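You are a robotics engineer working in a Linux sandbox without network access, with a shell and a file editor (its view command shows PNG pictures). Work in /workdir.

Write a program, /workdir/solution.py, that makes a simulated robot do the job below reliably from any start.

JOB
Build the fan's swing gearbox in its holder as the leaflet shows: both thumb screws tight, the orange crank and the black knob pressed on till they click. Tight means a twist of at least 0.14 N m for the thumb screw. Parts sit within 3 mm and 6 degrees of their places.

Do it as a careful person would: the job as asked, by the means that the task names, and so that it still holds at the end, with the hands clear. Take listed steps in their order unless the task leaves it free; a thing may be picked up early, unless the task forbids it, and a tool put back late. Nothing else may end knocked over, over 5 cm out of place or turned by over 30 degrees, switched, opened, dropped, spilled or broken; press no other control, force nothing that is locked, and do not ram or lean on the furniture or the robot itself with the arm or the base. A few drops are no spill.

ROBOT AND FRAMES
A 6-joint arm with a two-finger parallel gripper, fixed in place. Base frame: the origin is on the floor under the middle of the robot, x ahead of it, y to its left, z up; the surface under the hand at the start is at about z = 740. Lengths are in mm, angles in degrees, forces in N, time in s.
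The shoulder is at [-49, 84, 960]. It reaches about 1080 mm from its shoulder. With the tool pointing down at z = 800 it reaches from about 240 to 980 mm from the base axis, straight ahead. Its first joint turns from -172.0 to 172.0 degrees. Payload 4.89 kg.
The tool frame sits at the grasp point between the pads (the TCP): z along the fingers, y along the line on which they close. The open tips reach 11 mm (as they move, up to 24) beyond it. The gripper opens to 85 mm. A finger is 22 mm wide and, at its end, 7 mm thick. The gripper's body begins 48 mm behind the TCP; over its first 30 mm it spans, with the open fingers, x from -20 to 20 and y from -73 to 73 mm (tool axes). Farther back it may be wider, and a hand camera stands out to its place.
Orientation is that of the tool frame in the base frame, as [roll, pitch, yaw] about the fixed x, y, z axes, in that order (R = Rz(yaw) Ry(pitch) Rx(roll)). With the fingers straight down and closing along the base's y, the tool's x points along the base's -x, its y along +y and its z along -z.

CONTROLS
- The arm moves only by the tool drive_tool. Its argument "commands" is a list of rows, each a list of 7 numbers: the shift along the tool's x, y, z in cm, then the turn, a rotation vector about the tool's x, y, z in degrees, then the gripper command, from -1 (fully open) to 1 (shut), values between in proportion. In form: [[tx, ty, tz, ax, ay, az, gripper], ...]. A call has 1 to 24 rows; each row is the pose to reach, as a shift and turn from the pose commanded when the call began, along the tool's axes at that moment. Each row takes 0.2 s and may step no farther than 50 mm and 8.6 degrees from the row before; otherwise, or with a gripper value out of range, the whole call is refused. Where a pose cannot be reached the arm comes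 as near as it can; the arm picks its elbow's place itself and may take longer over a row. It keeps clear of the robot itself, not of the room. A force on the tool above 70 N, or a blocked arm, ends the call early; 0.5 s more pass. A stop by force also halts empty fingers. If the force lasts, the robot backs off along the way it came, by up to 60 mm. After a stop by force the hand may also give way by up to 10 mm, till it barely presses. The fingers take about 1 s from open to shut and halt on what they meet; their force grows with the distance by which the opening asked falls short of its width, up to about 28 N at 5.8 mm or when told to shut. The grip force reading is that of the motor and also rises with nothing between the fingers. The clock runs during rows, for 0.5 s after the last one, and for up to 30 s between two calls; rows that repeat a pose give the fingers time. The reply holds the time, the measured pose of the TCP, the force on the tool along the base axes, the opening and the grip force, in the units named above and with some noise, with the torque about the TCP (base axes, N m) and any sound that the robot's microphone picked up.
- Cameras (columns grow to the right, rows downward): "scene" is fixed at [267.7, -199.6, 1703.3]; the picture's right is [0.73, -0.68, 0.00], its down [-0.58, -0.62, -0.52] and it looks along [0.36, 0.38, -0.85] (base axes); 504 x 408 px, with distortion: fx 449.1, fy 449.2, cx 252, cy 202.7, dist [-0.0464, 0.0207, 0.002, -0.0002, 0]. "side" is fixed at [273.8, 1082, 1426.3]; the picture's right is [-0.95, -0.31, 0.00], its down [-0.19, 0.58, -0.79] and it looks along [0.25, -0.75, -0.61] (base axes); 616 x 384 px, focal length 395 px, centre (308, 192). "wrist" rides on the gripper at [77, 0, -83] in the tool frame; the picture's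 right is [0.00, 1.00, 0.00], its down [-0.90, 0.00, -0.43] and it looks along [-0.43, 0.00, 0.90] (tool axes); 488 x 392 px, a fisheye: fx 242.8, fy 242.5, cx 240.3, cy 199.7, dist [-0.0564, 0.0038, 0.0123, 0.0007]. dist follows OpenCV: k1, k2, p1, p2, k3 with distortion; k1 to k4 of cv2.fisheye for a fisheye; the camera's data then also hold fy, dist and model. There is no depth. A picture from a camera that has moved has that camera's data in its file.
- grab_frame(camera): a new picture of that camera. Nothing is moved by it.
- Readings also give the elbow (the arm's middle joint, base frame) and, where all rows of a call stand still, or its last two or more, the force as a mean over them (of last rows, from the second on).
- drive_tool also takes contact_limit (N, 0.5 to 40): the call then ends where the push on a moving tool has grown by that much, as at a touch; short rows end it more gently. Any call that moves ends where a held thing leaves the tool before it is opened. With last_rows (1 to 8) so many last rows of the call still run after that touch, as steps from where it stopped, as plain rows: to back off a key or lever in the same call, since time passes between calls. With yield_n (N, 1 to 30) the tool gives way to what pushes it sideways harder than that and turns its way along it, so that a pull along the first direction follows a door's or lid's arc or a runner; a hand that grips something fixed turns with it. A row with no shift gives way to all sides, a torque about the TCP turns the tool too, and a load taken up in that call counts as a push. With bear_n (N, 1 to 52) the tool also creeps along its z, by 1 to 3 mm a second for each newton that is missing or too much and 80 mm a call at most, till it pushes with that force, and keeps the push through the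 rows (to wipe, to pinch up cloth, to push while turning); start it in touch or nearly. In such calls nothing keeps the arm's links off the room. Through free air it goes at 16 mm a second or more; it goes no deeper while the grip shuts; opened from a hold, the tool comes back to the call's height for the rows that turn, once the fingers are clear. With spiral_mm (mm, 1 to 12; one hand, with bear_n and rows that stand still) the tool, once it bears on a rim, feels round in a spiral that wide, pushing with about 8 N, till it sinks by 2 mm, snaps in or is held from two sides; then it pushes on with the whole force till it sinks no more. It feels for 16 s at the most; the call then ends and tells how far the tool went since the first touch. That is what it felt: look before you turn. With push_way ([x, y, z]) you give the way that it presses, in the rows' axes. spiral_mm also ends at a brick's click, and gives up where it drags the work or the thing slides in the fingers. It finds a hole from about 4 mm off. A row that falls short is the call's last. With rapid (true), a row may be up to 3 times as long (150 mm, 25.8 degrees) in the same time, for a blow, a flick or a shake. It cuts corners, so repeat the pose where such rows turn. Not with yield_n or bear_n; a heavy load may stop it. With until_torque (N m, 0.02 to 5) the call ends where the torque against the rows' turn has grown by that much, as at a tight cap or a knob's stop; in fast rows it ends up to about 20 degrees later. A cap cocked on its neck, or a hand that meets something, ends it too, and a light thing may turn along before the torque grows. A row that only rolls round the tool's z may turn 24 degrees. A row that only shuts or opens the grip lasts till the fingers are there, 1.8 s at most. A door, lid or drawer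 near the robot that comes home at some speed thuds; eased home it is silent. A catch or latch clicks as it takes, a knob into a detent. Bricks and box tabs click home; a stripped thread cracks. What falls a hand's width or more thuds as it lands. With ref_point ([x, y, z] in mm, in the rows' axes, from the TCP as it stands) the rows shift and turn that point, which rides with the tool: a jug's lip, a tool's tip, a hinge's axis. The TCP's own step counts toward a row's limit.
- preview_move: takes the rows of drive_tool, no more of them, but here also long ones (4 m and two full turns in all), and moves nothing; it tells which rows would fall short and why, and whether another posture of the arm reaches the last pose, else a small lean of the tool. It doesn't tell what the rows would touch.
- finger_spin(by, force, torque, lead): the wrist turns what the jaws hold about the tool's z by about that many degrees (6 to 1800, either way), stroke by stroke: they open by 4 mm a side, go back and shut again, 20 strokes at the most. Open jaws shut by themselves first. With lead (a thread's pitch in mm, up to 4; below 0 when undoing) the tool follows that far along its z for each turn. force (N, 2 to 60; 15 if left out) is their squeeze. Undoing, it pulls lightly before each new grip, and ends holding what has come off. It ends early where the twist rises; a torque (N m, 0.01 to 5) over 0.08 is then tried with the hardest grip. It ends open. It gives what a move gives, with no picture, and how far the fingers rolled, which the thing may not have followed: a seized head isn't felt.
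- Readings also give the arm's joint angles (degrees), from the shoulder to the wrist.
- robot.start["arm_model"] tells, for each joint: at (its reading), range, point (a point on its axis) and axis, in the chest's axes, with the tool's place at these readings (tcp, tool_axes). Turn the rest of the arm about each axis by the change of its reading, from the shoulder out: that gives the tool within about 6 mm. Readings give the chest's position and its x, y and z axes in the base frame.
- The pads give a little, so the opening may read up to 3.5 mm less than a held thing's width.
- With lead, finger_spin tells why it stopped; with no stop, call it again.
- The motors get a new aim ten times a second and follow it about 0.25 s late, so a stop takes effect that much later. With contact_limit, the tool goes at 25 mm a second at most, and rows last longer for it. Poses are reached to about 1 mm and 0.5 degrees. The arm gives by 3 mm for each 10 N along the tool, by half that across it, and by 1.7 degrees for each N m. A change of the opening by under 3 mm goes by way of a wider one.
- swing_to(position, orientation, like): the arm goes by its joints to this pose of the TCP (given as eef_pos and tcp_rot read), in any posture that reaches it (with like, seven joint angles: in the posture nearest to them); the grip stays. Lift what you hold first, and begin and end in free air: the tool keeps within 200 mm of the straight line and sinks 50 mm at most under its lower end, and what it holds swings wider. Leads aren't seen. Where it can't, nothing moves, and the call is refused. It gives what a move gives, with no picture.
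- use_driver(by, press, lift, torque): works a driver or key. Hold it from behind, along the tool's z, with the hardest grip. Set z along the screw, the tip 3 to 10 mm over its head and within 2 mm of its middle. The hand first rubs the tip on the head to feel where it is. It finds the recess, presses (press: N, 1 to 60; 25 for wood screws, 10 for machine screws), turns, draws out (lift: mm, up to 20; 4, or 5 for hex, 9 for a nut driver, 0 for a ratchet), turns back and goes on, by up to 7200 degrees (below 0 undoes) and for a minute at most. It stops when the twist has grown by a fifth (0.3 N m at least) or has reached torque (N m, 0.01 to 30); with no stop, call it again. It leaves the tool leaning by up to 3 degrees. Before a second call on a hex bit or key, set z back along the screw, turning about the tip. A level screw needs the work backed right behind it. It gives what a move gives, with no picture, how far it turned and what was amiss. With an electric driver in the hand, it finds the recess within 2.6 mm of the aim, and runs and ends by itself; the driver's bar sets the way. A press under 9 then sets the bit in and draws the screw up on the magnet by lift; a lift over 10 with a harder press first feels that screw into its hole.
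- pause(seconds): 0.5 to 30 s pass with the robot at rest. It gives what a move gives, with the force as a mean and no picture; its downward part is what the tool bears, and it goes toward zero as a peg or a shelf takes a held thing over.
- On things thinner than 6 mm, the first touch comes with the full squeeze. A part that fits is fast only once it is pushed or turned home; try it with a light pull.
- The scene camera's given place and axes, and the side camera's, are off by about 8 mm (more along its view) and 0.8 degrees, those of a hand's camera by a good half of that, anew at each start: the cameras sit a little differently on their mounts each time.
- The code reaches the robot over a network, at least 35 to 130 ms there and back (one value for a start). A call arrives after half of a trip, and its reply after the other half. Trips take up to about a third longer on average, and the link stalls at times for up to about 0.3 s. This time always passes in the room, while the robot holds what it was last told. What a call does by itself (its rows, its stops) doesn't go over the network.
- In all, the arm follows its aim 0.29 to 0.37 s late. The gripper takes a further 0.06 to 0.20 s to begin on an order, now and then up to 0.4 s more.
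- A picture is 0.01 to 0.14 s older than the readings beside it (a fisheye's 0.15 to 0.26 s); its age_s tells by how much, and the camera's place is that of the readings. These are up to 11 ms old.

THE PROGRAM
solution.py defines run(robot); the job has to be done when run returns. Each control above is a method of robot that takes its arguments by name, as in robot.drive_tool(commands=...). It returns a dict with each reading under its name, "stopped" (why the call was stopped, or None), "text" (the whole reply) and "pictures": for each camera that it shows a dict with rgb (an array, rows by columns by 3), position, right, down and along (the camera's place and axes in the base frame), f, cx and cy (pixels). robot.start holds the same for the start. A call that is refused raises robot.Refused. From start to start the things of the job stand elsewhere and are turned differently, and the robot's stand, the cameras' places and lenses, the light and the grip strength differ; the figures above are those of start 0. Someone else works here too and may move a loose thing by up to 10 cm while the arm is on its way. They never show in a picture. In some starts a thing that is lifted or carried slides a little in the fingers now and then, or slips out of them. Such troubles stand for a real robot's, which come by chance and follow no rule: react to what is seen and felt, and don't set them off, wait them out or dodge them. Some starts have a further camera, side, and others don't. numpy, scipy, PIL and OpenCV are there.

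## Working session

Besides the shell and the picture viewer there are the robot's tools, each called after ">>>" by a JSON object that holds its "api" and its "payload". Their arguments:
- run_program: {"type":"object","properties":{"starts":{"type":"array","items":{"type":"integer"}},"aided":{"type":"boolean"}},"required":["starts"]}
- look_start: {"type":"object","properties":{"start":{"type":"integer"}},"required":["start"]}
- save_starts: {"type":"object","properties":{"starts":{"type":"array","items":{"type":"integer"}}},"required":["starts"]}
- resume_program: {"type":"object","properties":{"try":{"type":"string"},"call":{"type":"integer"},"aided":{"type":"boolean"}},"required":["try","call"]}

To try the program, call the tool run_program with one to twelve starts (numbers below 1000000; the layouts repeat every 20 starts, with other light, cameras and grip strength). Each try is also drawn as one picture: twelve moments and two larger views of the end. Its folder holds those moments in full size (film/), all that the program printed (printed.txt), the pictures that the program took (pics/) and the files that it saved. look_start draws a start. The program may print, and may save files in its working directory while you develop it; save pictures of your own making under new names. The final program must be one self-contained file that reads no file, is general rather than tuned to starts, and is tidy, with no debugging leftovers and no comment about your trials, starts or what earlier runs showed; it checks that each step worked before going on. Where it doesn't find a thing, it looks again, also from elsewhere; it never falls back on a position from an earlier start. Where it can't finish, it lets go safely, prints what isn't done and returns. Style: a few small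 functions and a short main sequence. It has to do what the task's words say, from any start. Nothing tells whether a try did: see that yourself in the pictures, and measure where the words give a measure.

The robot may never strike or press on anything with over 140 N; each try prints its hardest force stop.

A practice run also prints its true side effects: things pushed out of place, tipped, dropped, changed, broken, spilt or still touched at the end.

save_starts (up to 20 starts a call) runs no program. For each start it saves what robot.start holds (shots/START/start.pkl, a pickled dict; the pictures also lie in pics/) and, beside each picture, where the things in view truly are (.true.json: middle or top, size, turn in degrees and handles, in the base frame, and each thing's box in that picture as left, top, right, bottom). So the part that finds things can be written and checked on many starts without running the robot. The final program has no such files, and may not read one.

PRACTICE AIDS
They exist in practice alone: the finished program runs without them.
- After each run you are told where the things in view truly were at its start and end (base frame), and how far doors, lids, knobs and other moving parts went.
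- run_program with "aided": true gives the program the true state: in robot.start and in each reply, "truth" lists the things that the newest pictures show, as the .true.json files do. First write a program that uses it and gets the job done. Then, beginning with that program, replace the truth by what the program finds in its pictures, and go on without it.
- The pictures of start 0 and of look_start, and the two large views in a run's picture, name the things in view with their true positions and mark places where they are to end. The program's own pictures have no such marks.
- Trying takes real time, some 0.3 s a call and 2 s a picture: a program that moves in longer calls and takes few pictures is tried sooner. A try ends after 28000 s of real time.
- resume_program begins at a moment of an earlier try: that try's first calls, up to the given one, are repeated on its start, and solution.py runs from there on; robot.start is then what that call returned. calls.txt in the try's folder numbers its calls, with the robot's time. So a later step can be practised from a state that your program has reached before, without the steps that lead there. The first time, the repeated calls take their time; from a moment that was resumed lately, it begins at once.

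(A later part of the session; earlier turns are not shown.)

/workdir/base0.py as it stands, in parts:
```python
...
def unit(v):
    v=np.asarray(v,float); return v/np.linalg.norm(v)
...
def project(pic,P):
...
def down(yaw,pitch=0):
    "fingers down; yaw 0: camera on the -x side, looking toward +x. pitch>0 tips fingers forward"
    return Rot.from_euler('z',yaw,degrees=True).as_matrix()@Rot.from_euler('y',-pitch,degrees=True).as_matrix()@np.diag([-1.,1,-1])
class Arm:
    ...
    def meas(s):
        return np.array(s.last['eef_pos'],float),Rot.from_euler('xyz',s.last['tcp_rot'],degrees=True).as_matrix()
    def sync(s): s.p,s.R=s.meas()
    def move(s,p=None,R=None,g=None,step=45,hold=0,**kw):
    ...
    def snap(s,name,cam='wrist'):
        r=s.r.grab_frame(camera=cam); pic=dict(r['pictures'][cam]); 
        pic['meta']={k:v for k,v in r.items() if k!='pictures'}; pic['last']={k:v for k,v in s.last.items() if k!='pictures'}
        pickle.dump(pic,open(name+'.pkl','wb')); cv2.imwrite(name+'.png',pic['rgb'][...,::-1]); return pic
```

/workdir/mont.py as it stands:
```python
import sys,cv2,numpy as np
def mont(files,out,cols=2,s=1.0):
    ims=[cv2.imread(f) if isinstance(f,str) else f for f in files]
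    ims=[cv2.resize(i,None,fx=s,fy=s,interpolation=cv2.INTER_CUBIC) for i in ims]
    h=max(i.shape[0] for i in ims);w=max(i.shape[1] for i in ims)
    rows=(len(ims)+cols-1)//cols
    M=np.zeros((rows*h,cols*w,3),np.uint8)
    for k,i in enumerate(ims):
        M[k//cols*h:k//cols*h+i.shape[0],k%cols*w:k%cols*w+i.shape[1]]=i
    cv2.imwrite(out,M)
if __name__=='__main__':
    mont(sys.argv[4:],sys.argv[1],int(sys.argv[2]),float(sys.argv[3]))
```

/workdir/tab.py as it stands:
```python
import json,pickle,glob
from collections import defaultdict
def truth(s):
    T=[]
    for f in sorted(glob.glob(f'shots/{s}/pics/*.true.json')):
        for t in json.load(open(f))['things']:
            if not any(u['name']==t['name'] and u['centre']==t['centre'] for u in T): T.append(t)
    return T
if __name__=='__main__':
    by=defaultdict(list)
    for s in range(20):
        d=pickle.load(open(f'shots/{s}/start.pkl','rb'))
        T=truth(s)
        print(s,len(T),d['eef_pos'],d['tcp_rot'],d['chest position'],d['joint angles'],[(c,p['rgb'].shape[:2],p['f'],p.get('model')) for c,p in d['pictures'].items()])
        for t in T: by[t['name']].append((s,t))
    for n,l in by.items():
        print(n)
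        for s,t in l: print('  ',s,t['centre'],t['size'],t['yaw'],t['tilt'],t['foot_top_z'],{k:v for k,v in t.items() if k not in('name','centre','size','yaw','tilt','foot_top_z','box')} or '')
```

View /workdir/v/a.png

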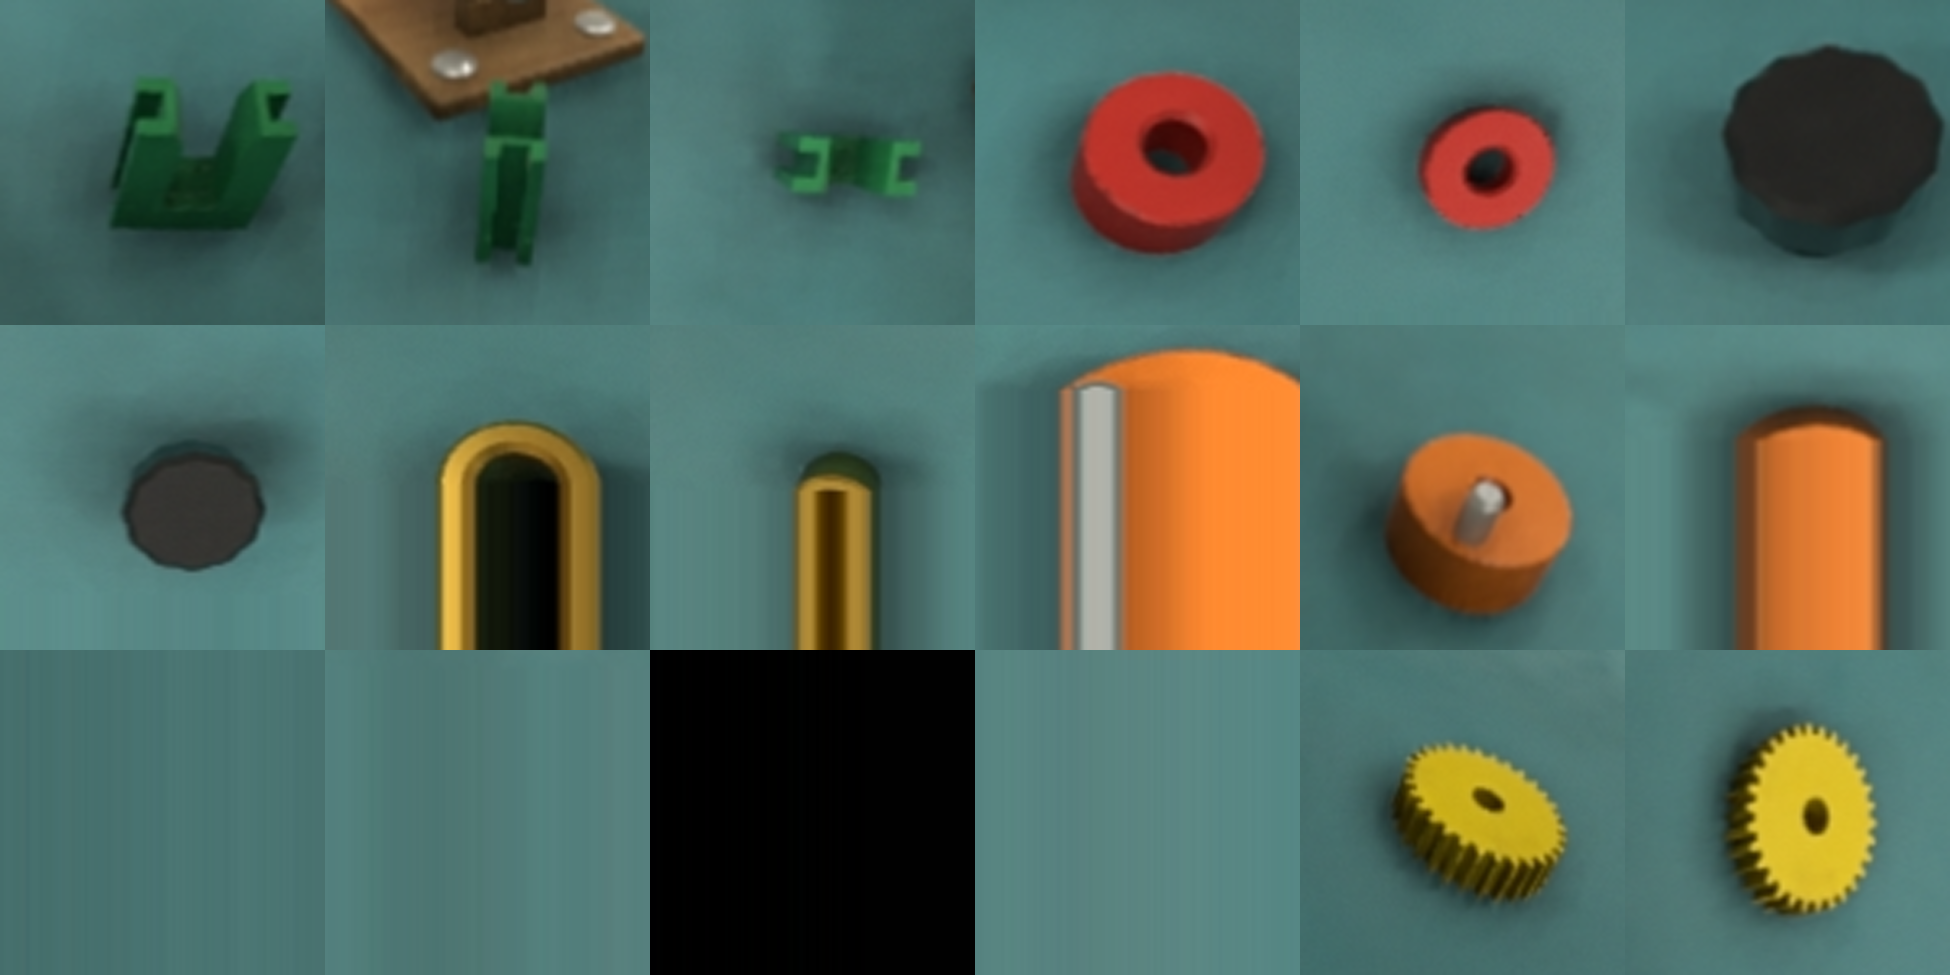

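View /workdir/v/b.png

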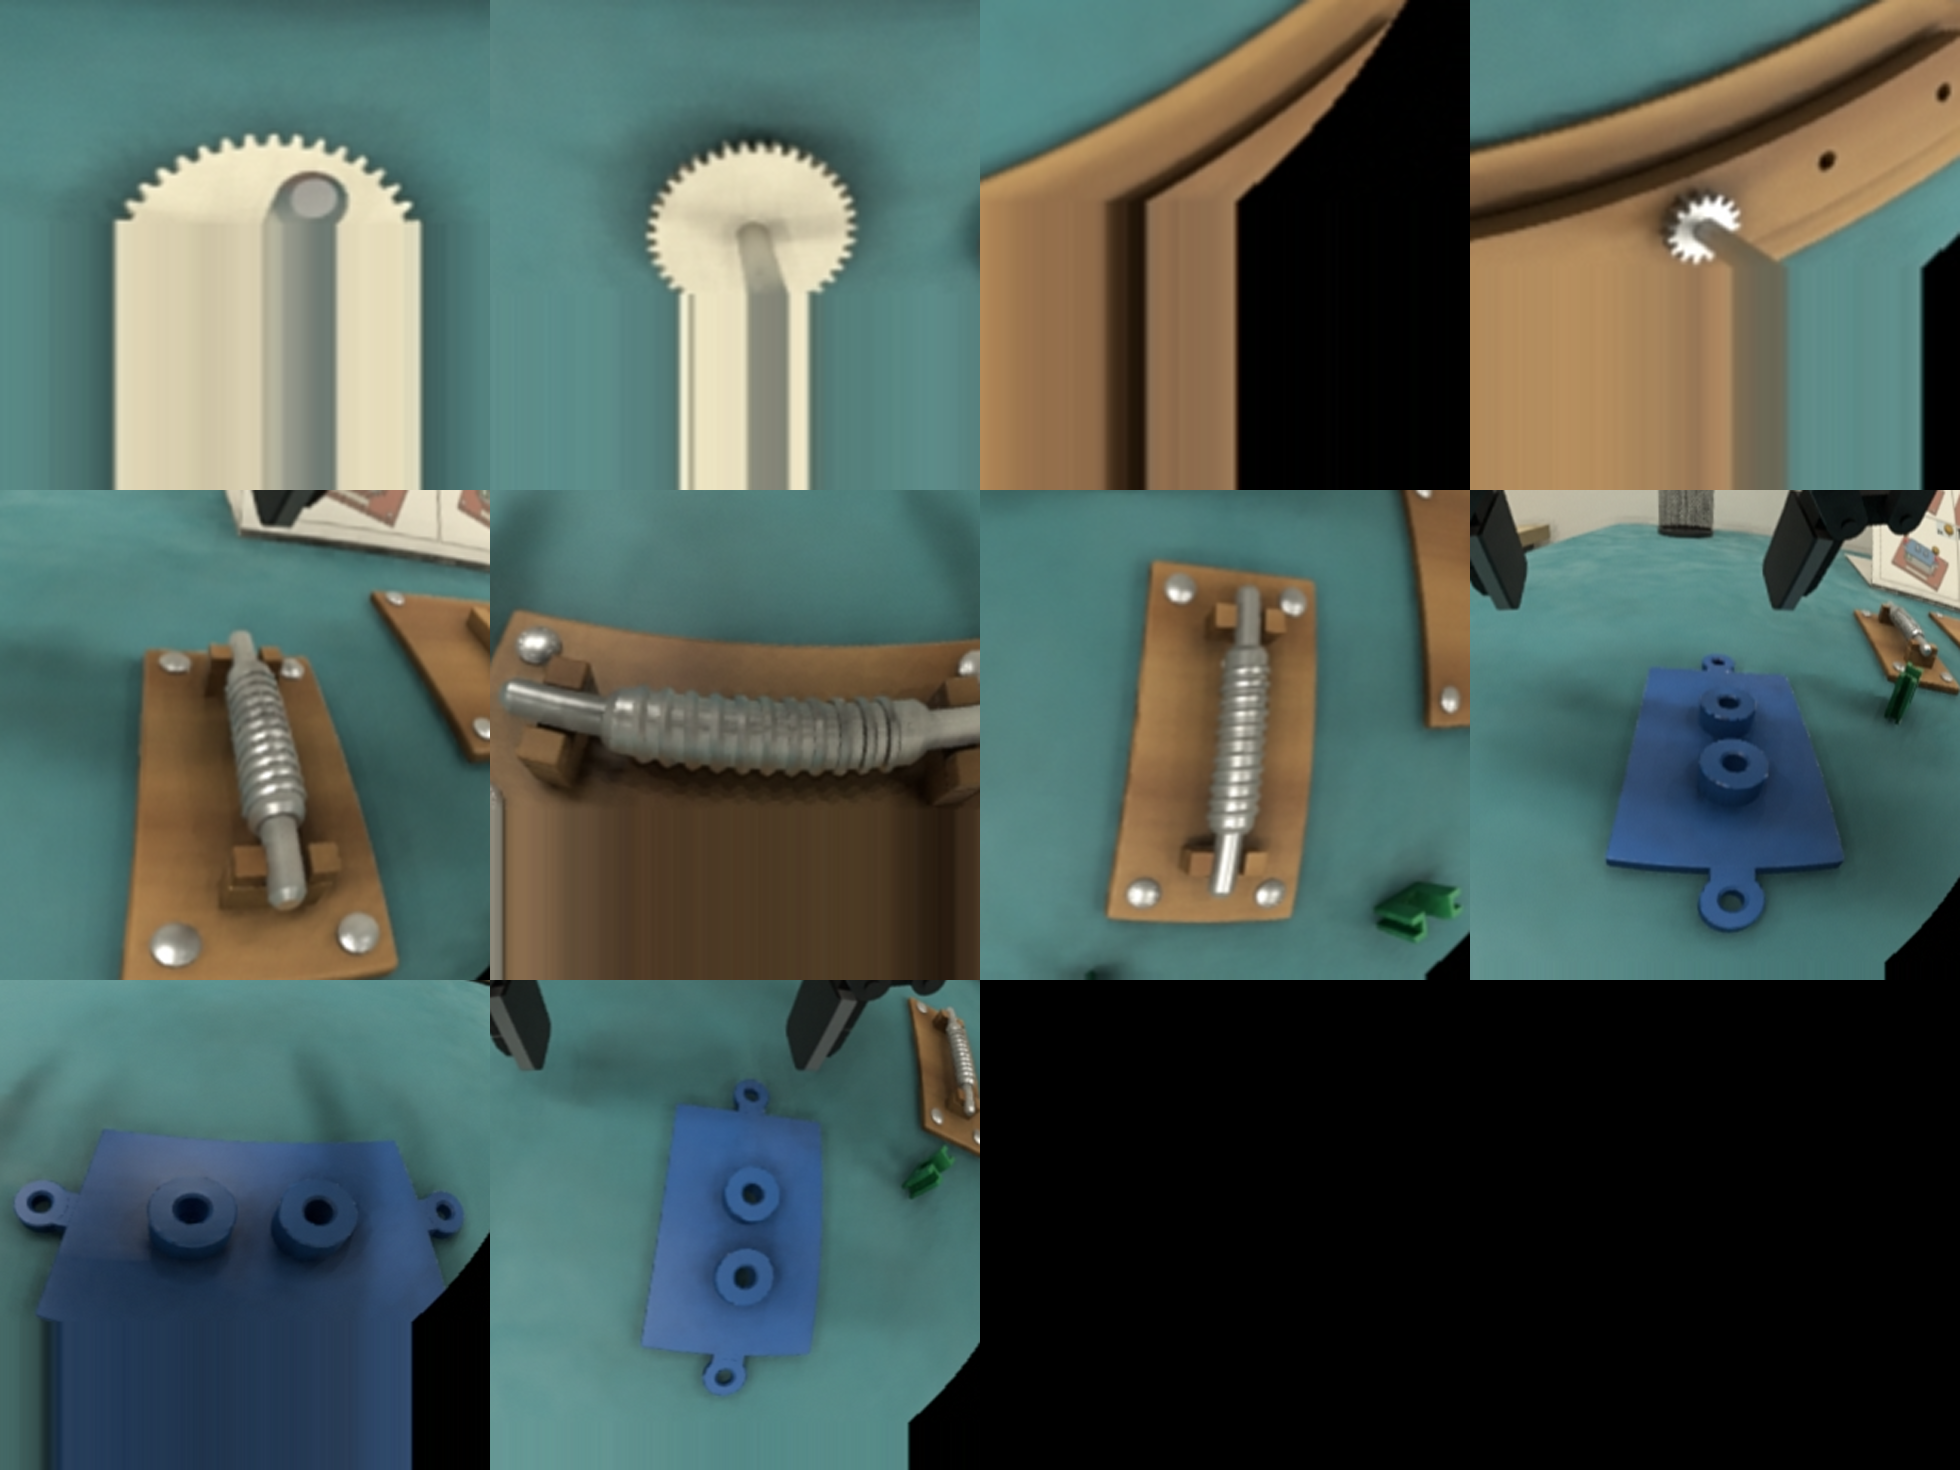

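```bash
cd /workdir; python3 -c "
from base0 import *
np.set_printoptions(precision=2,suppress=True,linewidth=200)
CAM=np.array([77,0,-83.])
L=[('cal%d'%k,[610,250,748],v) for k,v in enumerate([(0,0,200,20),(-70,0,170,15),(-140,0,160,20),(-90,25,150,15),(0,25,130,15),(0,-20,200,25),(70,0,160,15),(140,0,160,20),(90,20,150,15),(0,0,130,10)])]
L+=[('case%d'%k,[441,519,759],v) for k,v in enumerate([(39,0,140,0),(39,30,130,20),(129,30,140,20),(-51,30,140,20),(-141,30,130,20),(-141,0,140,0),(-100,30,130,20)])]
for n,c,(yaw,pitch,dist,ang) in L:
    pic=pickle.load(open(f'runs/003_start0/{n}.pkl','rb')); l=pic['last']
    R=down(yaw,pitch); d=R@np.array([-np.sin(np.radians(ang)),0,np.cos(np.radians(ang))]); p=np.array(c)-d*dist-R@CAM
    Rm=Rot.from_euler('xyz',l['tcp_rot'],degrees=True).as_matrix()
    C=np.array([pic['right'],pic['down'],pic['along']]).T
    print(n,l['eef_pos']-p,Rot.from_matrix(Rm@R.T).as_rotvec(degrees=True),Rm.T@(pic['position']-l['eef_pos']),Rot.from_matrix(Rm.T@C).as_euler('xyz',degrees=True),l['joint angles'][6],l['mean force'],l['ft_torque'])
print(pickle.load(open(f'runs/003_start0/case4.pkl','rb'))['last']['text'])
print({k:v for k,v in pic.items() if k not in('rgb','meta','last')})
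for s in range(20):
    l=pickle.load(open(f'shots/{s}/start.pkl','rb')); pic=l['pictures']['wrist']
    Rm=Rot.from_euler('xyz',l['tcp_rot'],degrees=True).as_matrix()
    C=np.array([pic['right'],pic['down'],pic['along']]).T
    print(s,Rm.T@(pic['position']-l['eef_pos']),Rot.from_matrix(Rm.T@C).as_euler('xyz',degrees=True),pic['f'],pic['fy'],pic['cx'],pic['cy'],pic['dist']*100)
"; python3 mont.py v/a.png 5 0.8 shots/{0,1,2,3,4,5,6,7,8,9,10,11,12,13,14,15,16,17,18,19}/pics/000_wrist.png
```

```text
cal0 [-0.5  -0.7   0.06] [0.  0.  0.1] [ 76.5    0.93 -83.3 ] [-25.53   0.04  90.07] 11.4 [0.19, -0.09, 0.16] [-0.01, 0.01, 0.01]
cal1 [ 0.21 -0.29 -0.11] [ 0.09  0.03 -0.  ] [ 77.45   0.47 -83.66] [-25.51   0.09  90.  ] 78.4 [0.24, -0.05, 0.08] [0.0, 0.01, -0.04]
cal2 [-0.33 -0.68  0.45] [-0.01 -0.14 -0.  ] [ 77.74  -0.54 -83.47] [-25.47   0.02  89.99] 150.5 [0.16, -0.13, 0.14] [-0.02, -0.01, 0.03]
cal3 [ 0.1  -0.06 -0.22] [-0.   -0.09 -0.06] [ 77.63   0.26 -83.87] [-25.49   0.08  90.02] 112.1 [-0.05, 0.13, -0.32] [-0.01, 0.01, -0.02]
cal4 [-0.2 -0.8  0.2] [-0.09  0.1  -0.34] [ 76.25   1.11 -83.47] [-25.52   0.02  89.98] 12.5 [0.16, 0.07, 0.04] [-0.01, 0.02, -0.03]
cal5 [-0.04 -0.3  -0.21] [0.09 0.   0.07] [ 77.07   0.82 -83.69] [-25.53   0.03  90.01] 9.1 [-0.16, -0.01, -0.03] [-0.04, 0.04, 0.03]
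cal6 [-0.57 -0.24  0.15] [ 0.09 -0.03 -0.1 ] [ 75.9   -0.25 -83.43] [-25.57   0.01  90.  ] -55.5 [0.21, 0.06, -0.47] [0.01, 0.0, 0.02]
cal7 [ 0.27 -0.62  0.15] [ 0.08 -0.06  0.  ] [ 76.49  -0.62 -83.5 ] [-25.5   -0.09  90.02] -126.7 [0.5, 0.13, -0.31] [-0.02, 0.02, -0.03]
cal8 [ 0.   -0.41 -0.21] [0.1  0.28 0.1 ] [ 75.84  -0.56 -83.45] [-25.46  -0.06  90.01] -84.9 [0.07, -0.07, 0.27] [-0.01, 0.0, 0.0]
cal9 [ 0.27 -0.6  -0.53] [0.1 0.  0.1] [ 76.4    0.78 -83.4 ] [-25.56   0.02  90.  ] 10.4 [0.31, 0.03, -0.3] [0.02, 0.04, 0.01]
case0 [-0.34  0.14 -0.3 ] [-0.05  0.22 -0.3 ] [ 75.91   0.12 -83.64] [-25.58  -0.01  89.97] 2.6 [0.21, 0.2, -0.33] [-0.03, -0.01, 0.0]
case1 [-0.18 -0.91 -0.28] [-0.2  -0.03 -0.2 ] [ 75.71   0.56 -83.22] [-25.5    0.    90.02] 3.0 [0.28, 0.12, 0.06] [0.0, -0.02, 0.02]
case2 [ 0.19 -0.53 -0.21] [ 0.05 -0.07  0.05] [ 75.92  -0.87 -83.32] [-25.44  -0.06  89.99] -99.7 [0.13, -0.01, -0.35] [-0.02, -0.01, 0.01]
case3 [ 0.31 -0.67 -0.91] [-0.   0.   0.1] [ 76.75   0.88 -83.92] [-25.48   0.06  89.99] 104.9 [-0.06, 0.45, -0.71] [-0.02, -0.02, -0.03]
case4 [ 2.28 -0.19 -0.38] [0.39 0.09 8.4 ] [ 77.09  -0.68 -84.02] [-25.48   0.06  89.98] 175.5 [0.04, 0.4, -0.64] [-0.01, -0.01, 0.03]
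case5 [ 7.74 -7.54  0.7 ] [0.3  0.42 8.6 ] [ 77.56  -0.46 -83.53] [-25.38   0.    89.96] 173.1 [0.4, 0.11, -0.28] [0.0, 0.01, -0.04]
case6 [ 1.79  0.27 -0.18] [0.23 0.33 8.5 ] [ 77.04   0.35 -84.11] [-25.42  -0.    90.04] 143.4 [0.32, 0.24, -0.11] [-0.02, 0.0, 0.0]
time_s: 82.7
eef_pos: [436.6, 513.4, 808.8]
tcp_rot: [-179.6, 29.8, 47.6]
ft_force: [0.4, 0.3, -0.1]
mean force: [0.04, 0.4, -0.64]
ft_torque: [-0.01, -0.01, 0.03]
finger_gap: 85.2
grip_force: 0.0
joint angles: [42.5, 46.9, 0.0, 70.8, 87.9, 92.2, 175.5]
elbow: [284.7, 214.8, 1247.5]
joints allow a turn about the tool's z of: [0.0, -350.0]
chest position: [-0.1, -0.1, 960.1]
chest axes: [[1.0, 0.0, 0.0], [0.0, 1.0, 0.0], [0.0, 0.0, 1.0]]
{'position': array([444.7, 619.4, 843.7]), 'right': array([ 1.  , -0.03, -0.01]), 'down': array([-0.01, -0.57,  0.82]), 'along': array([-0.03, -0.82, -0.57]), 'f': 242.8, 'cx': 240.3, 'cy': 199.7, 'fy': 242.5, 'dist': array([-0.06,  0.  ,  0.01,  0.  ]), 'model': 'fisheye', 'age_s': 0.202}
0 [ 76.3    0.73 -83.6 ] [-25.54   0.03  90.03] 242.8 242.5 240.3 199.7 [-5.64  0.38  1.23  0.07]
1 [ 77.7   0.1 -83.6] [-25.41   0.04  89.98] 242.8 242.5 240.3 199.7 [-5.64  0.38  1.23  0.07]
2 [ 77.4  -1.  -83.8] [-25.5    0.04  89.97] 242.8 242.5 240.3 199.7 [-5.64  0.38  1.23  0.07]
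3 [ 77.2  -0.6 -83.6] [-25.52   0.04  89.97] 242.8 242.5 240.3 199.7 [-5.64  0.38  1.23  0.07]
4 [ 77.7  -0.5 -83.4] [-25.49   0.1   90.06] 242.8 242.5 240.3 199.7 [-5.64  0.38  1.23  0.07]
5 [ 75.8  -0.3 -83.4] [-25.52  -0.08  90.02] 242.8 242.5 240.3 199.7 [-5.64  0.38  1.23  0.07]
6 [ 76.14   1.03 -83.67] [-25.52   0.06  89.95] 242.8 242.5 240.3 199.7 [-5.64  0.38  1.23  0.07]
7 [ 76.   -1.  -83.9] [-25.43   0.02  90.01] 242.8 242.5 240.3 199.7 [-5.64  0.38  1.23  0.07]
8 [ 76.55   1.23 -83.63] [-25.43  -0.05  90.01] 242.8 242.5 240.3 199.7 [-5.64  0.38  1.23  0.07]
9 [ 78.   -0.6 -84. ] [-25.44  -0.03  89.99] 242.8 242.5 240.3 199.7 [-5.64  0.38  1.23  0.07]
10 [ 76.5   1.1 -83.7] [-25.52  -0.1   90.03] 242.8 242.5 240.3 199.7 [-5.64  0.38  1.23  0.07]
11 [ 76.4  -0.2 -83.5] [-25.47  -0.06  90.03] 242.8 242.5 240.3 199.7 [-5.64  0.38  1.23  0.07]
12 [ 76.9   0.8 -83.5] [-25.54   0.06  89.96] 242.8 242.5 240.3 199.7 [-5.64  0.38  1.23  0.07]
13 [ 76.8    1.23 -83.6 ] [-25.52  -0.02  89.96] 242.8 242.5 240.3 199.7 [-5.64  0.38  1.23  0.07]
14 [ 76.4   0.6 -83.8] [-25.45  -0.03  89.94] 242.8 242.5 240.3 199.7 [-5.64  0.38  1.23  0.07]
15 [ 76.7   1.  -83.6] [-25.51   0.02  89.93] 242.8 242.5 240.3 199.7 [-5.64  0.38  1.23  0.07]
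16 [ 77.2  -0.8 -83.7] [-25.6    0.02  89.97] 242.8 242.5 240.3 199.7 [-5.64  0.38  1.23  0.07]
17 [ 76.65  -1.2  -83.83] [-25.48  -0.03  89.99] 242.8 242.5 240.3 199.7 [-5.64  0.38  1.23  0.07]
18 [ 77.9   0.4 -83.9] [-25.56   0.11  89.87] 242.8 242.5 240.3 199.7 [-5.64  0.38  1.23  0.07]
19 [ 76.7   -0.77 -83.7 ] [-25.42   0.01  90.05] 242.8 242.5 240.3 199.7 [-5.64  0.38  1.23  0.07]
```

View /workdir/v/a.png

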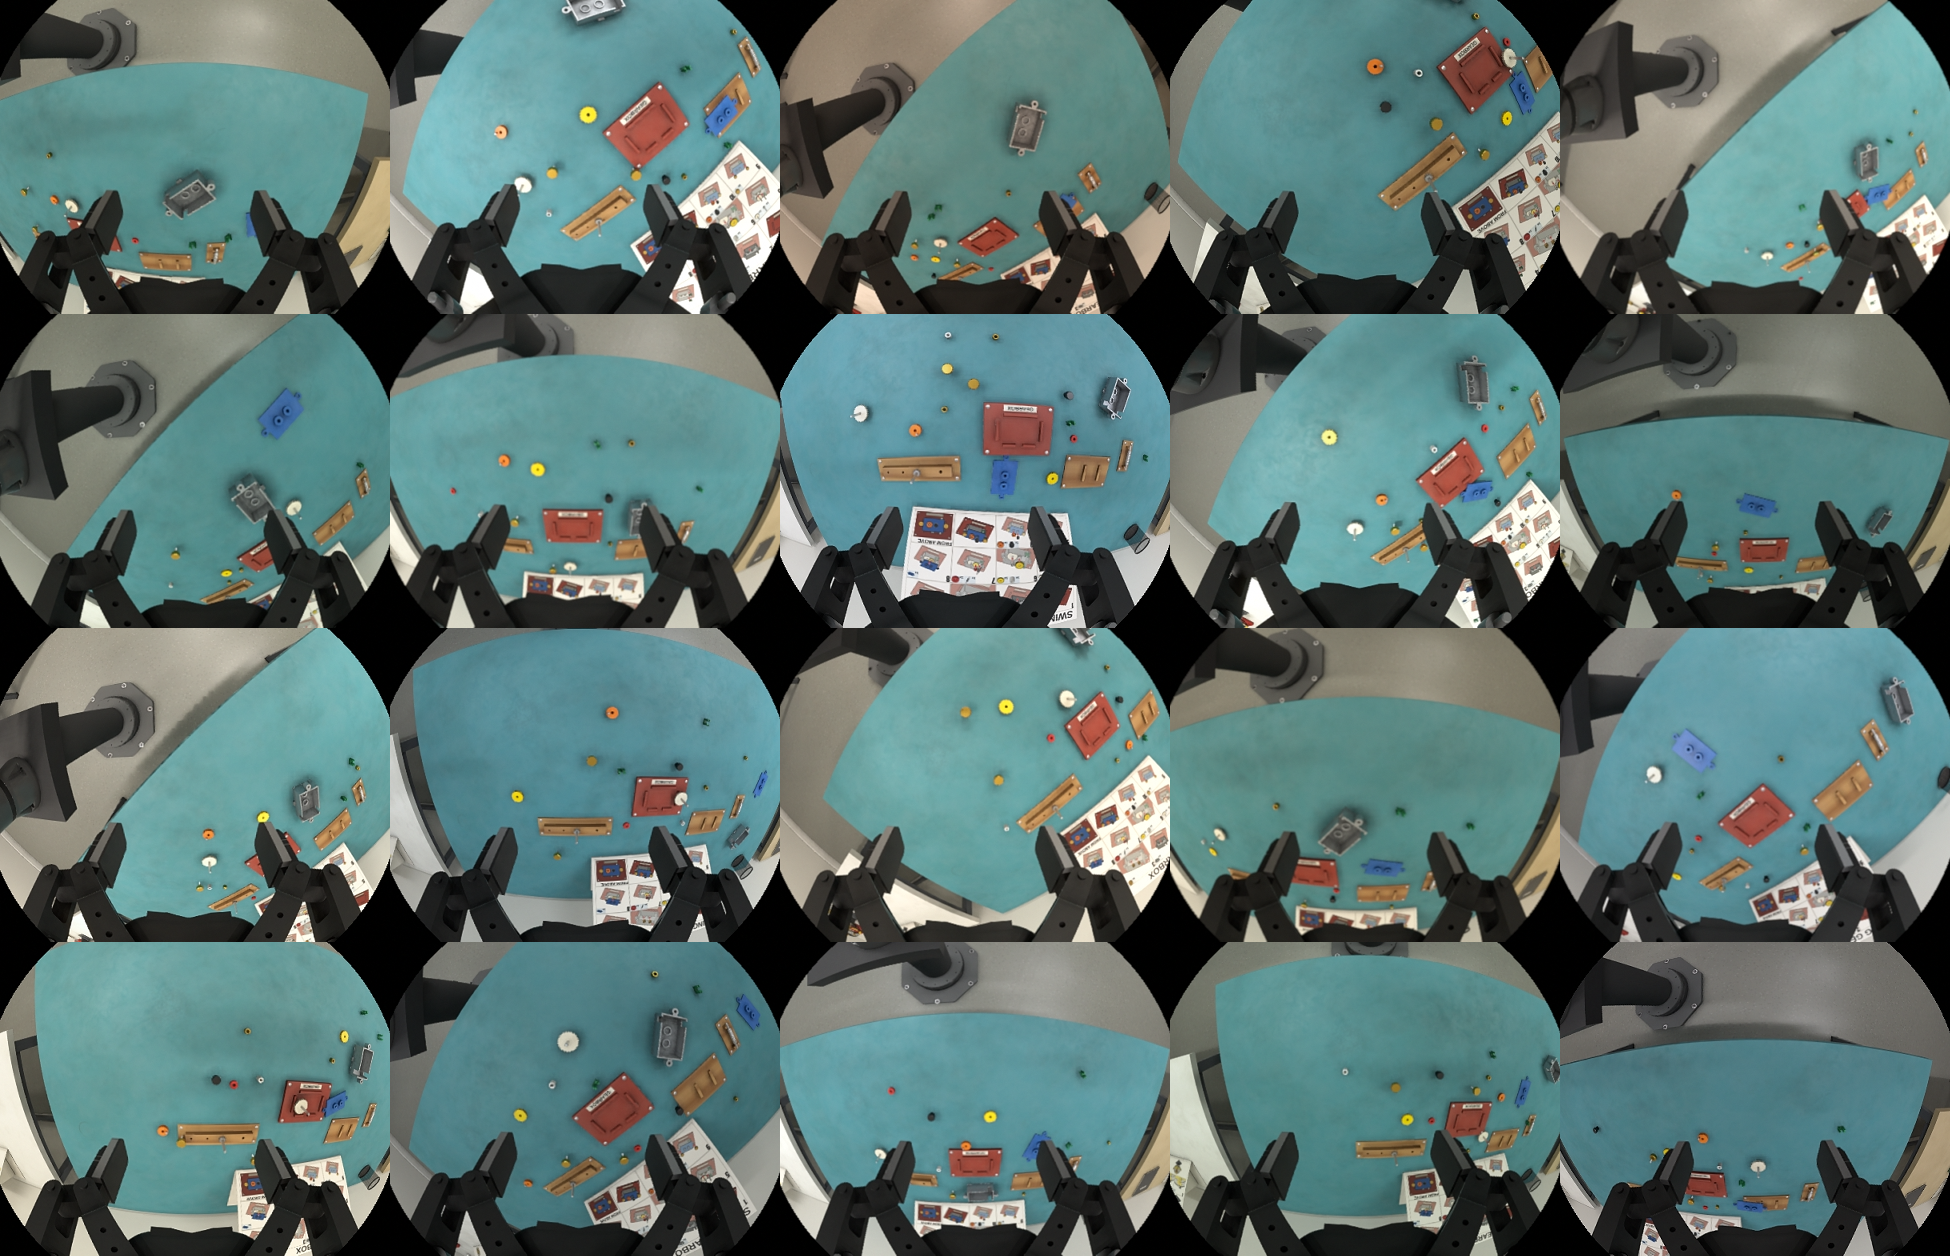

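```bash
cd /workdir; cat > cal0.py <<'E'
from base0 import *
from mont import mont
from scipy.optimize import least_squares
np.set_printoptions(precision=2,suppress=True,linewidth=200)
def corr(pic,c):
    C=np.array([pic['right'],pic['down'],pic['along']]).T
    q=dict(pic); q['position']=pic['position']+C@c[:3]; C=C@Rot.from_rotvec(c[3:6],degrees=True).as_matrix()
    q['right'],q['down'],q['along']=C.T
    if len(c)>6: q['f']=pic['f']+c[6]; q['fy']=pic['fy']+c[6]; q['cx']=pic['cx']+c[7]; q['cy']=pic['cy']+c[8]
    return q
def ortho(pic,c,w,h,res,ex=(0,-1,0),ey=(1,0,0)):
    a,b=np.meshgrid(np.arange(-w/2,w/2,res),np.arange(-h/2,h/2,res))
    P=np.array(c)+a[...,None]*np.array(ex)-b[...,None]*np.array(ey)
    uv=project(pic,P).astype(np.float32)
    return cv2.remap(pic['rgb'][...,::-1].copy(),uv[...,0],uv[...,1],cv2.INTER_CUBIC)
def grid(im,w,h,res,step=5):
    im=im.copy()
    for x in np.arange(-200,200,step):
        for y in np.arange(-200,200,step):
            u,v=int(round((x+w/2)/res)),int(round((y+h/2)/res))
            cv2.circle(im,(u,v),2 if (x==0 or y==0) else 1,(255,0,255) if x%10==0 and y%10==0 else (255,255,0),-1)
    return im
if __name__=='__main__':
    pics=[pickle.load(open(f'runs/003_start0/cal{k}.pkl','rb')) for k in range(10)]
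    S0=np.array([[610+a*47,250+b*67,751] for a in(-1,1) for b in(-1,1)],float)
    obs=[]
    for i,p in enumerate(pics):
        rgb=p['rgb'].astype(float); red=(rgb[...,0]-rgb[...,1])/(rgb[...,0]+rgb[...,1]+1)
        n,lab,st,ce=cv2.connectedComponentsWithStats((red<.2).astype(np.uint8))
        for j,uv in enumerate(project(p,S0)):
            d=np.linalg.norm(ce-uv,axis=1)+1000*(st[:,4]>400); k=d.argmin()
            if d[k]<25: obs.append((i,j,ce[k]))
    for nc in (9,6):
        f=lambda x:np.concatenate([project(corr(pics[i],x[12:]),x[:12].reshape(4,3)[j])-uv for i,j,uv in obs])
        r=least_squares(f,np.r_[S0.ravel(),np.zeros(nc)],loss='soft_l1',f_scale=.3)
        print(len(obs),r.x[:12].reshape(4,3),r.x[12:],np.std(r.fun))
    np.save('c0.npy',r.x[12:])
    mont([grid(ortho(corr(pics[k],r.x[12:]),[610,250,z],170,130,.18),170,130,.18) for k,z in((9,750),(3,750),(8,756),(3,756))],'v/a.png',2)
E
python3 cal0.py
```

```text
20 [[562.59 183.59 751.13]
 [561.74 318.25 751.3 ]
 [658.83 184.12 751.68]
 [658.16 318.75 751.22]] [ 3.98  1.11  0.09 -0.64  0.36 -0.14 -1.36  0.22  0.57] 0.12261776781139021
20 [[562.81 183.76 750.81]
 [561.83 317.98 750.97]
 [658.74 184.36 751.37]
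 [657.99 318.59 750.86]] [ 3.95  0.55 -0.23 -0.61  0.31 -0.19] 0.13073892592682487
```

View /workdir/v/a.png

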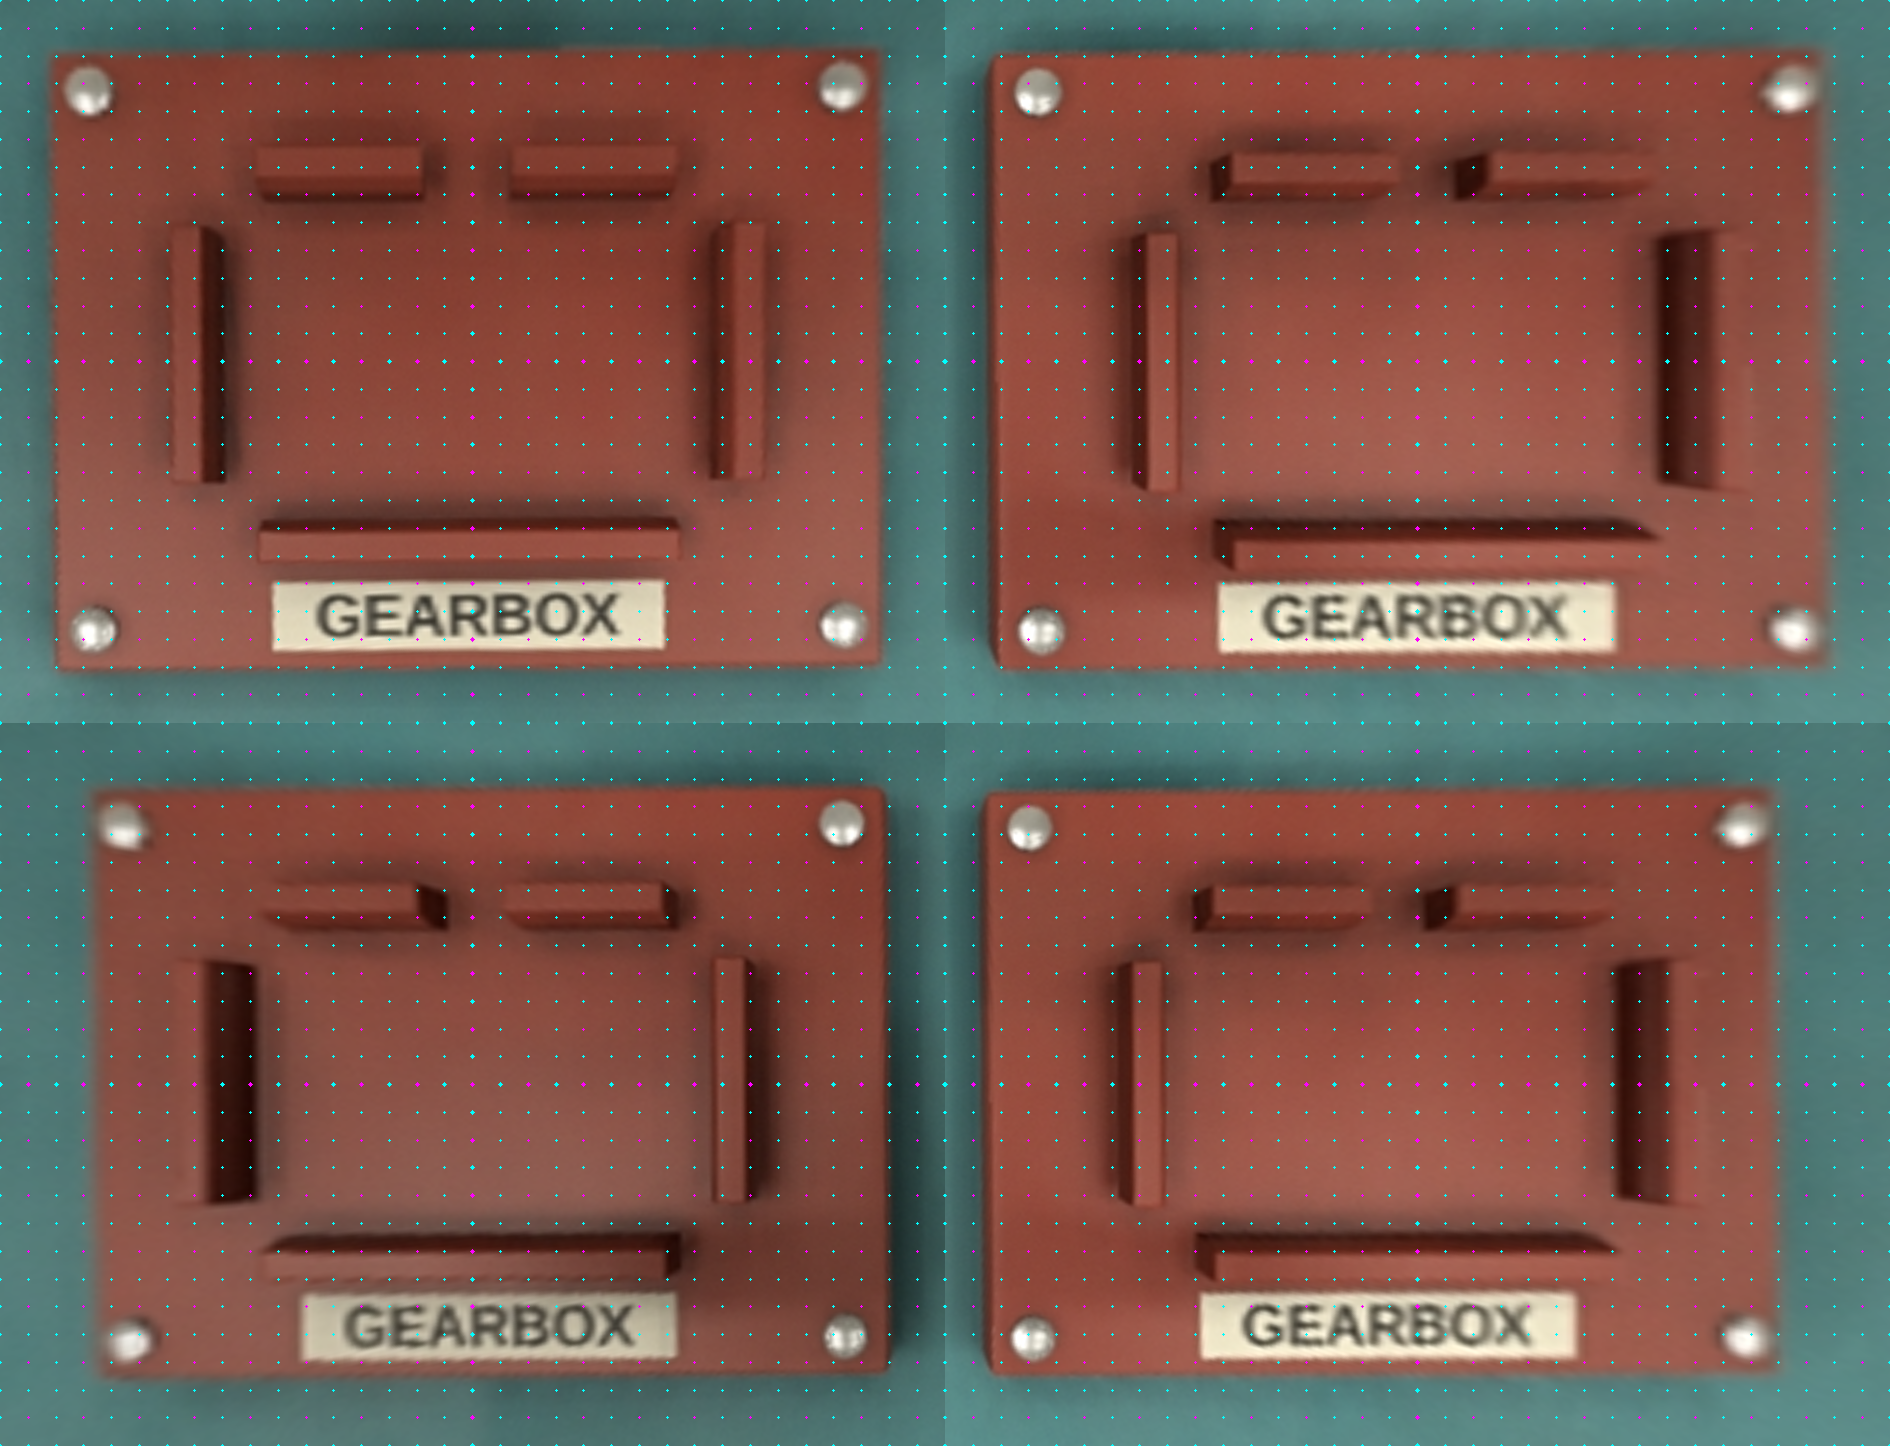

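```bash
cd /workdir; cat base0.py > solution.py; cat >> solution.py <<'E'
CAM=np.array([76.5,4,-83.6])
def view(a,c,yaw,pitch,dist,ang,name):
    R=down(yaw,pitch)
    d=R@np.array([-np.sin(np.radians(ang)),0,np.cos(np.radians(ang))])
    p=np.array(c)-d*dist-R@CAM
    a.move([a.p[0],a.p[1],max(a.p[2],860)])
    while abs(yaw-a.yaw)>120:
        a.yaw+=np.sign(yaw-a.yaw)*100; a.move(R=down(a.yaw))
    a.yaw=yaw
    a.move([p[0],p[1],max(p[2],860)],R)
    a.move(p,R,hold=2)
    a.snap(name); a.sync()
def run(robot):
    np.set_printoptions(precision=2,suppress=True,linewidth=200)
    a=Arm(robot); a.yaw=0
    T={}
    for t in robot.start['truth']: T[t['name']]=t
    for name,yaws in [('worm saddle',(55,-35)),('worm shaft',(0,90)),('gearbox cover',(12,102)),('clutch collar',(0,90)),('pull knob',(0,-90)),('large gear',(-30,30)),('brass bush',(90,-90)),('swing crank',(0,90)),('thumb screw',(0,90)),('clutch spindle',(-20,-90)),('gear sleeve',(0,90)),('worm wheel',(-20,-90))]:
        c=np.array(T[name]['centre']); top=T[name]['foot_top_z'][1]; n=name.split()[1]
        view(a,[c[0],c[1],top],yaws[0],0,105,0,f'{n}_top')
        for k,y in enumerate(yaws):
            if n=='wheel' and k: continue
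            view(a,c,y,35+10*k,110 if n in('gear','spindle','shaft','cover') else 90,15+5*k,f'{n}_side{k}')
    a.move([a.p[0],a.p[1],900])
    for tgt,yaw in (([500,100,850],0),([610,250,830],90),([610,250,800],90),([850,0,830],0)):
        R=down(yaw)
        for i in range(5):
            a.sync(); r=a.move(tgt,R); p,Rm=a.meas()
            print(r['time_s'],p-tgt,Rot.from_matrix(Rm@R.T).as_rotvec(degrees=True))
        for i in range(3):
            a.last=r=robot.pause(seconds=1); p,Rm=a.meas()
            print('pause',r['time_s'],p-tgt,Rot.from_matrix(Rm@R.T).as_rotvec(degrees=True),r['ft_force'],r.get('mean force'))
E
```

```text
(no output)
```

>>> {"api": "run_program", "payload": {"starts": [0], "aided": true}}

```text
start 0: the program ran to its end; ended at 237 s after 174 calls; force stops 0; side effects: none; picture: runs/004_start0/film.png
truly, at the start (base frame, mm): gear case middle [441.0, 519.0, 759.0], turned 129.0 degrees; brass bush middle [723.0, 156.0, 746.0], turned -82.0 degrees; brass bush middle [361.0, 199.0, 746.0], turned -68.0 degrees; worm saddle middle [611.0, 528.0, 750.0], turned -69.0 degrees; worm saddle middle [587.0, 616.0, 750.0], turned -35.0 degrees; large gear middle [498.0, 225.0, 767.0], turned 86.0 degrees; clutch spindle middle [700.0, 30.0, 780.0], turned -90.0 degrees; worm wheel middle [834.0, 76.0, 743.0], turned 34.0 degrees; clutch collar middle [610.0, 377.0, 743.0], turned -71.0 degrees; gear sleeve middle [772.0, -116.0, 747.0], turned 51.0 degrees; worm shaft middle [660.0, 591.0, 756.0], turned -90.0 degrees; gearbox cover middle [547.0, 687.0, 746.0], turned -168.0 degrees; thumb screw middle [466.0, 47.0, 755.0], turned 175.0 degrees; thumb screw middle [625.0, -7.0, 755.0], turned -27.0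 degrees; pull knob middle [470.0, 329.0, 751.0], turned -22.0 degrees; swing crank middle [492.0, 158.0, 749.0], turned 53.0 degrees
truly, at the end (base frame, mm): gear case middle [441.0, 519.0, 759.0], turned 129.0 degrees; brass bush middle [723.0, 156.0, 746.0], turned -82.0 degrees; brass bush middle [361.0, 199.0, 746.0], turned -68.0 degrees; worm saddle middle [611.0, 528.0, 750.0], turned -69.0 degrees; worm saddle middle [587.0, 616.0, 750.0], turned -35.0 degrees; large gear middle [498.0, 225.0, 767.0], turned 86.0 degrees; clutch spindle middle [700.0, 30.0, 780.0], turned -89.0 degrees; worm wheel middle [834.0, 76.0, 743.0], turned 34.0 degrees; clutch collar middle [610.0, 377.0, 743.0], turned -71.0 degrees; gear sleeve middle [772.0, -116.0, 747.0], turned 51.0 degrees; worm shaft middle [660.0, 591.0, 756.0], turned -90.0 degrees; gearbox cover middle [547.0, 687.0, 746.0], turned -168.0 degrees; thumb screw middle [466.0, 47.0, 755.0], turned 175.0 degrees; thumb screw middle [625.0, -7.0, 755.0], turned -27.0 degrees; pull knob middle [470.0, 329.0, 751.0], turned -22.0 degrees; swing crank middle [492.0, 158.0, 749.0], turned 53.0 degrees
195.8 [-1.  -1.6  2.8] [ 0.2 -0.2  0.2]
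196.8 [ 0.4 -0.4  0.1] [-0.2  0.3  0.2]
197.7 [0.  0.2 0.1] [ 0.1 -0.  -0.2]
198.7 [-0.1  0.  -1.1] [ 0.1 -0.  -0.1]
199.7 [-0.1  0.1  0. ] [ 0.1  0.1 -0.1]
pause 201.2 [-0.1  0.1  0. ] [ 0.1 -0.  -0.1] [0.4, 0.7, 0.8] [0.06, 0.06, -0.06]
pause 202.8 [-0.1  0.1  0. ] [ 0.1 -0.  -0.1] [-0.4, -0.9, 0.8] [-0.08, 0.15, 0.05]
pause 204.4 [-0.1  0.1  0. ] [ 0.1 -0.  -0.1] [1.0, -0.3, -0.8] [-0.14, 0.09, 0.15]
207.4 [-0.3  1.1 -0.2] [-0.3 -0.1  0.1]
208.3 [-0.1 -0.2  0. ] [0.2 0.2 0.1]
209.3 [ 0.5  0.7 -0.1] [-0.2 -0.2  0.1]
210.3 [ 0.4 -0.7 -0.1] [0.2 0.2 0.1]
211.2 [-0.3  0.   0. ] [-0.2 -0.2 -0.4]
pause 212.8 [-0.4  0.1 -0.1] [-0.2 -0.2 -0.4] [0.4, 0.5, 0.3] [-0.14, -0.03, -0.02]
pause 214.4 [-0.4  0.1 -0.1] [-0.2 -0.2 -0.4] [0.1, -0.4, -0.4] [-0.14, -0.09, -0.18]
pause 216.0 [-0.4  0.1 -0.1] [-0.2 -0.2 -0.4] [0.5, 0.6, 0.5] [-0.11, 0.07, -0.12]
216.9 [-0.5  0.1 -0.2] [0.2 0.2 0.1]
217.9 [ 0.2 -0.6 -0.5] [-0.2 -0.2  0.1]
218.9 [0.1 1.1 0.8] [0.2 0.2 0.1]
219.8 [ 0.3 -0.6 -0.5] [-0.2 -0.1  0.1]
220.8 [ 0.3 -0.5 -0.4] [-0.2 -0.2  0.1]
pause 222.4 [ 0.3 -0.5 -0.4] [-0.2 -0.2  0.1] [0.1, 0.6, 0.1] [-0.11, -0.09, 0.14]
pause 224.0 [ 0.3 -0.5 -0.4] [-0.2 -0.2  0.1] [-0.7, -0.9, -0.1] [0.04, 0.03, -0.06]
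pause 225.5 [ 0.3 -0.5 -0.4] [-0.2 -0.2  0.1] [-0.1, -0.2, 0.6] [-0.1, 0.05, -0.14]
228.5 [-1.8 -1.5 -1.2] [ 0.5  0.3 -0.3]
229.5 [-0.2  0.2 -0.1] [-0.3  0.2  0.1]
230.4 [-0.4  0.3 -0.2] [ 0.  -0.1  0.1]
231.4 [ 0.6 -0.   0. ] [-0.  -0.1 -0.4]
232.4 [ 0.6 -0.   0.1] [ 0.  -0.2  0.1]
pause 233.9 [ 0.6 -0.1  0.1] [ 0.  -0.2  0.1] [0.5, -0.7, 0.0] [0.13, 0.01, 0.21]
pause 235.5 [ 0.6 -0.1  0.1] [ 0.  -0.1  0.1] [-0.1, -0.1, 0.3] [-0.1, -0.11, -0.01]
pause 237.1 [ 0.6 -0.1  0.1] [ 0.  -0.2  0.1] [-0.3, 0.4, 0.0] [-0.25, 0.0, 0.01]
```

```bash
cd /workdir; cat > persp.py <<'E'
from cal0 import *
def persp(pic,c,w,n=390):
    "pinhole view centred on c, w mm across, world z up"
    c=np.array(c,float); al=unit(c-pic['position']); ex=-np.array(pic['right']); ex=unit(ex-al*(ex@al)); ey=np.cross(ex,al)
    return ortho(pic,c,w,w,w/n,ex,ey)[:n,:n]
E
python3 -c "
from persp import *
import glob,json
from tab import truth
c0=np.load('c0.npy')
T={t['name'].split()[1]:t for t in truth(0)}
ims=[];big=[]
for n in ['saddle','collar','knob','bush','crank','screw','sleeve','wheel','gear','spindle','shaft','cover']:
  for f in sorted(glob.glob(f'runs/004_start0/{n}_*.pkl')):
    pic=corr(pickle.load(open(f,'rb')),c0)
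    if n in('gear','spindle','shaft','cover'):
        big.append(persp(pic,T[n]['centre'],{'cover':130,'shaft':100}.get(n,70),490))
    else: ims.append(persp(pic,T[n]['centre'],40,325))
mont(ims,'v/a.png',6);mont(big,'v/b.png',4)
"
```

```text
(no output)
```

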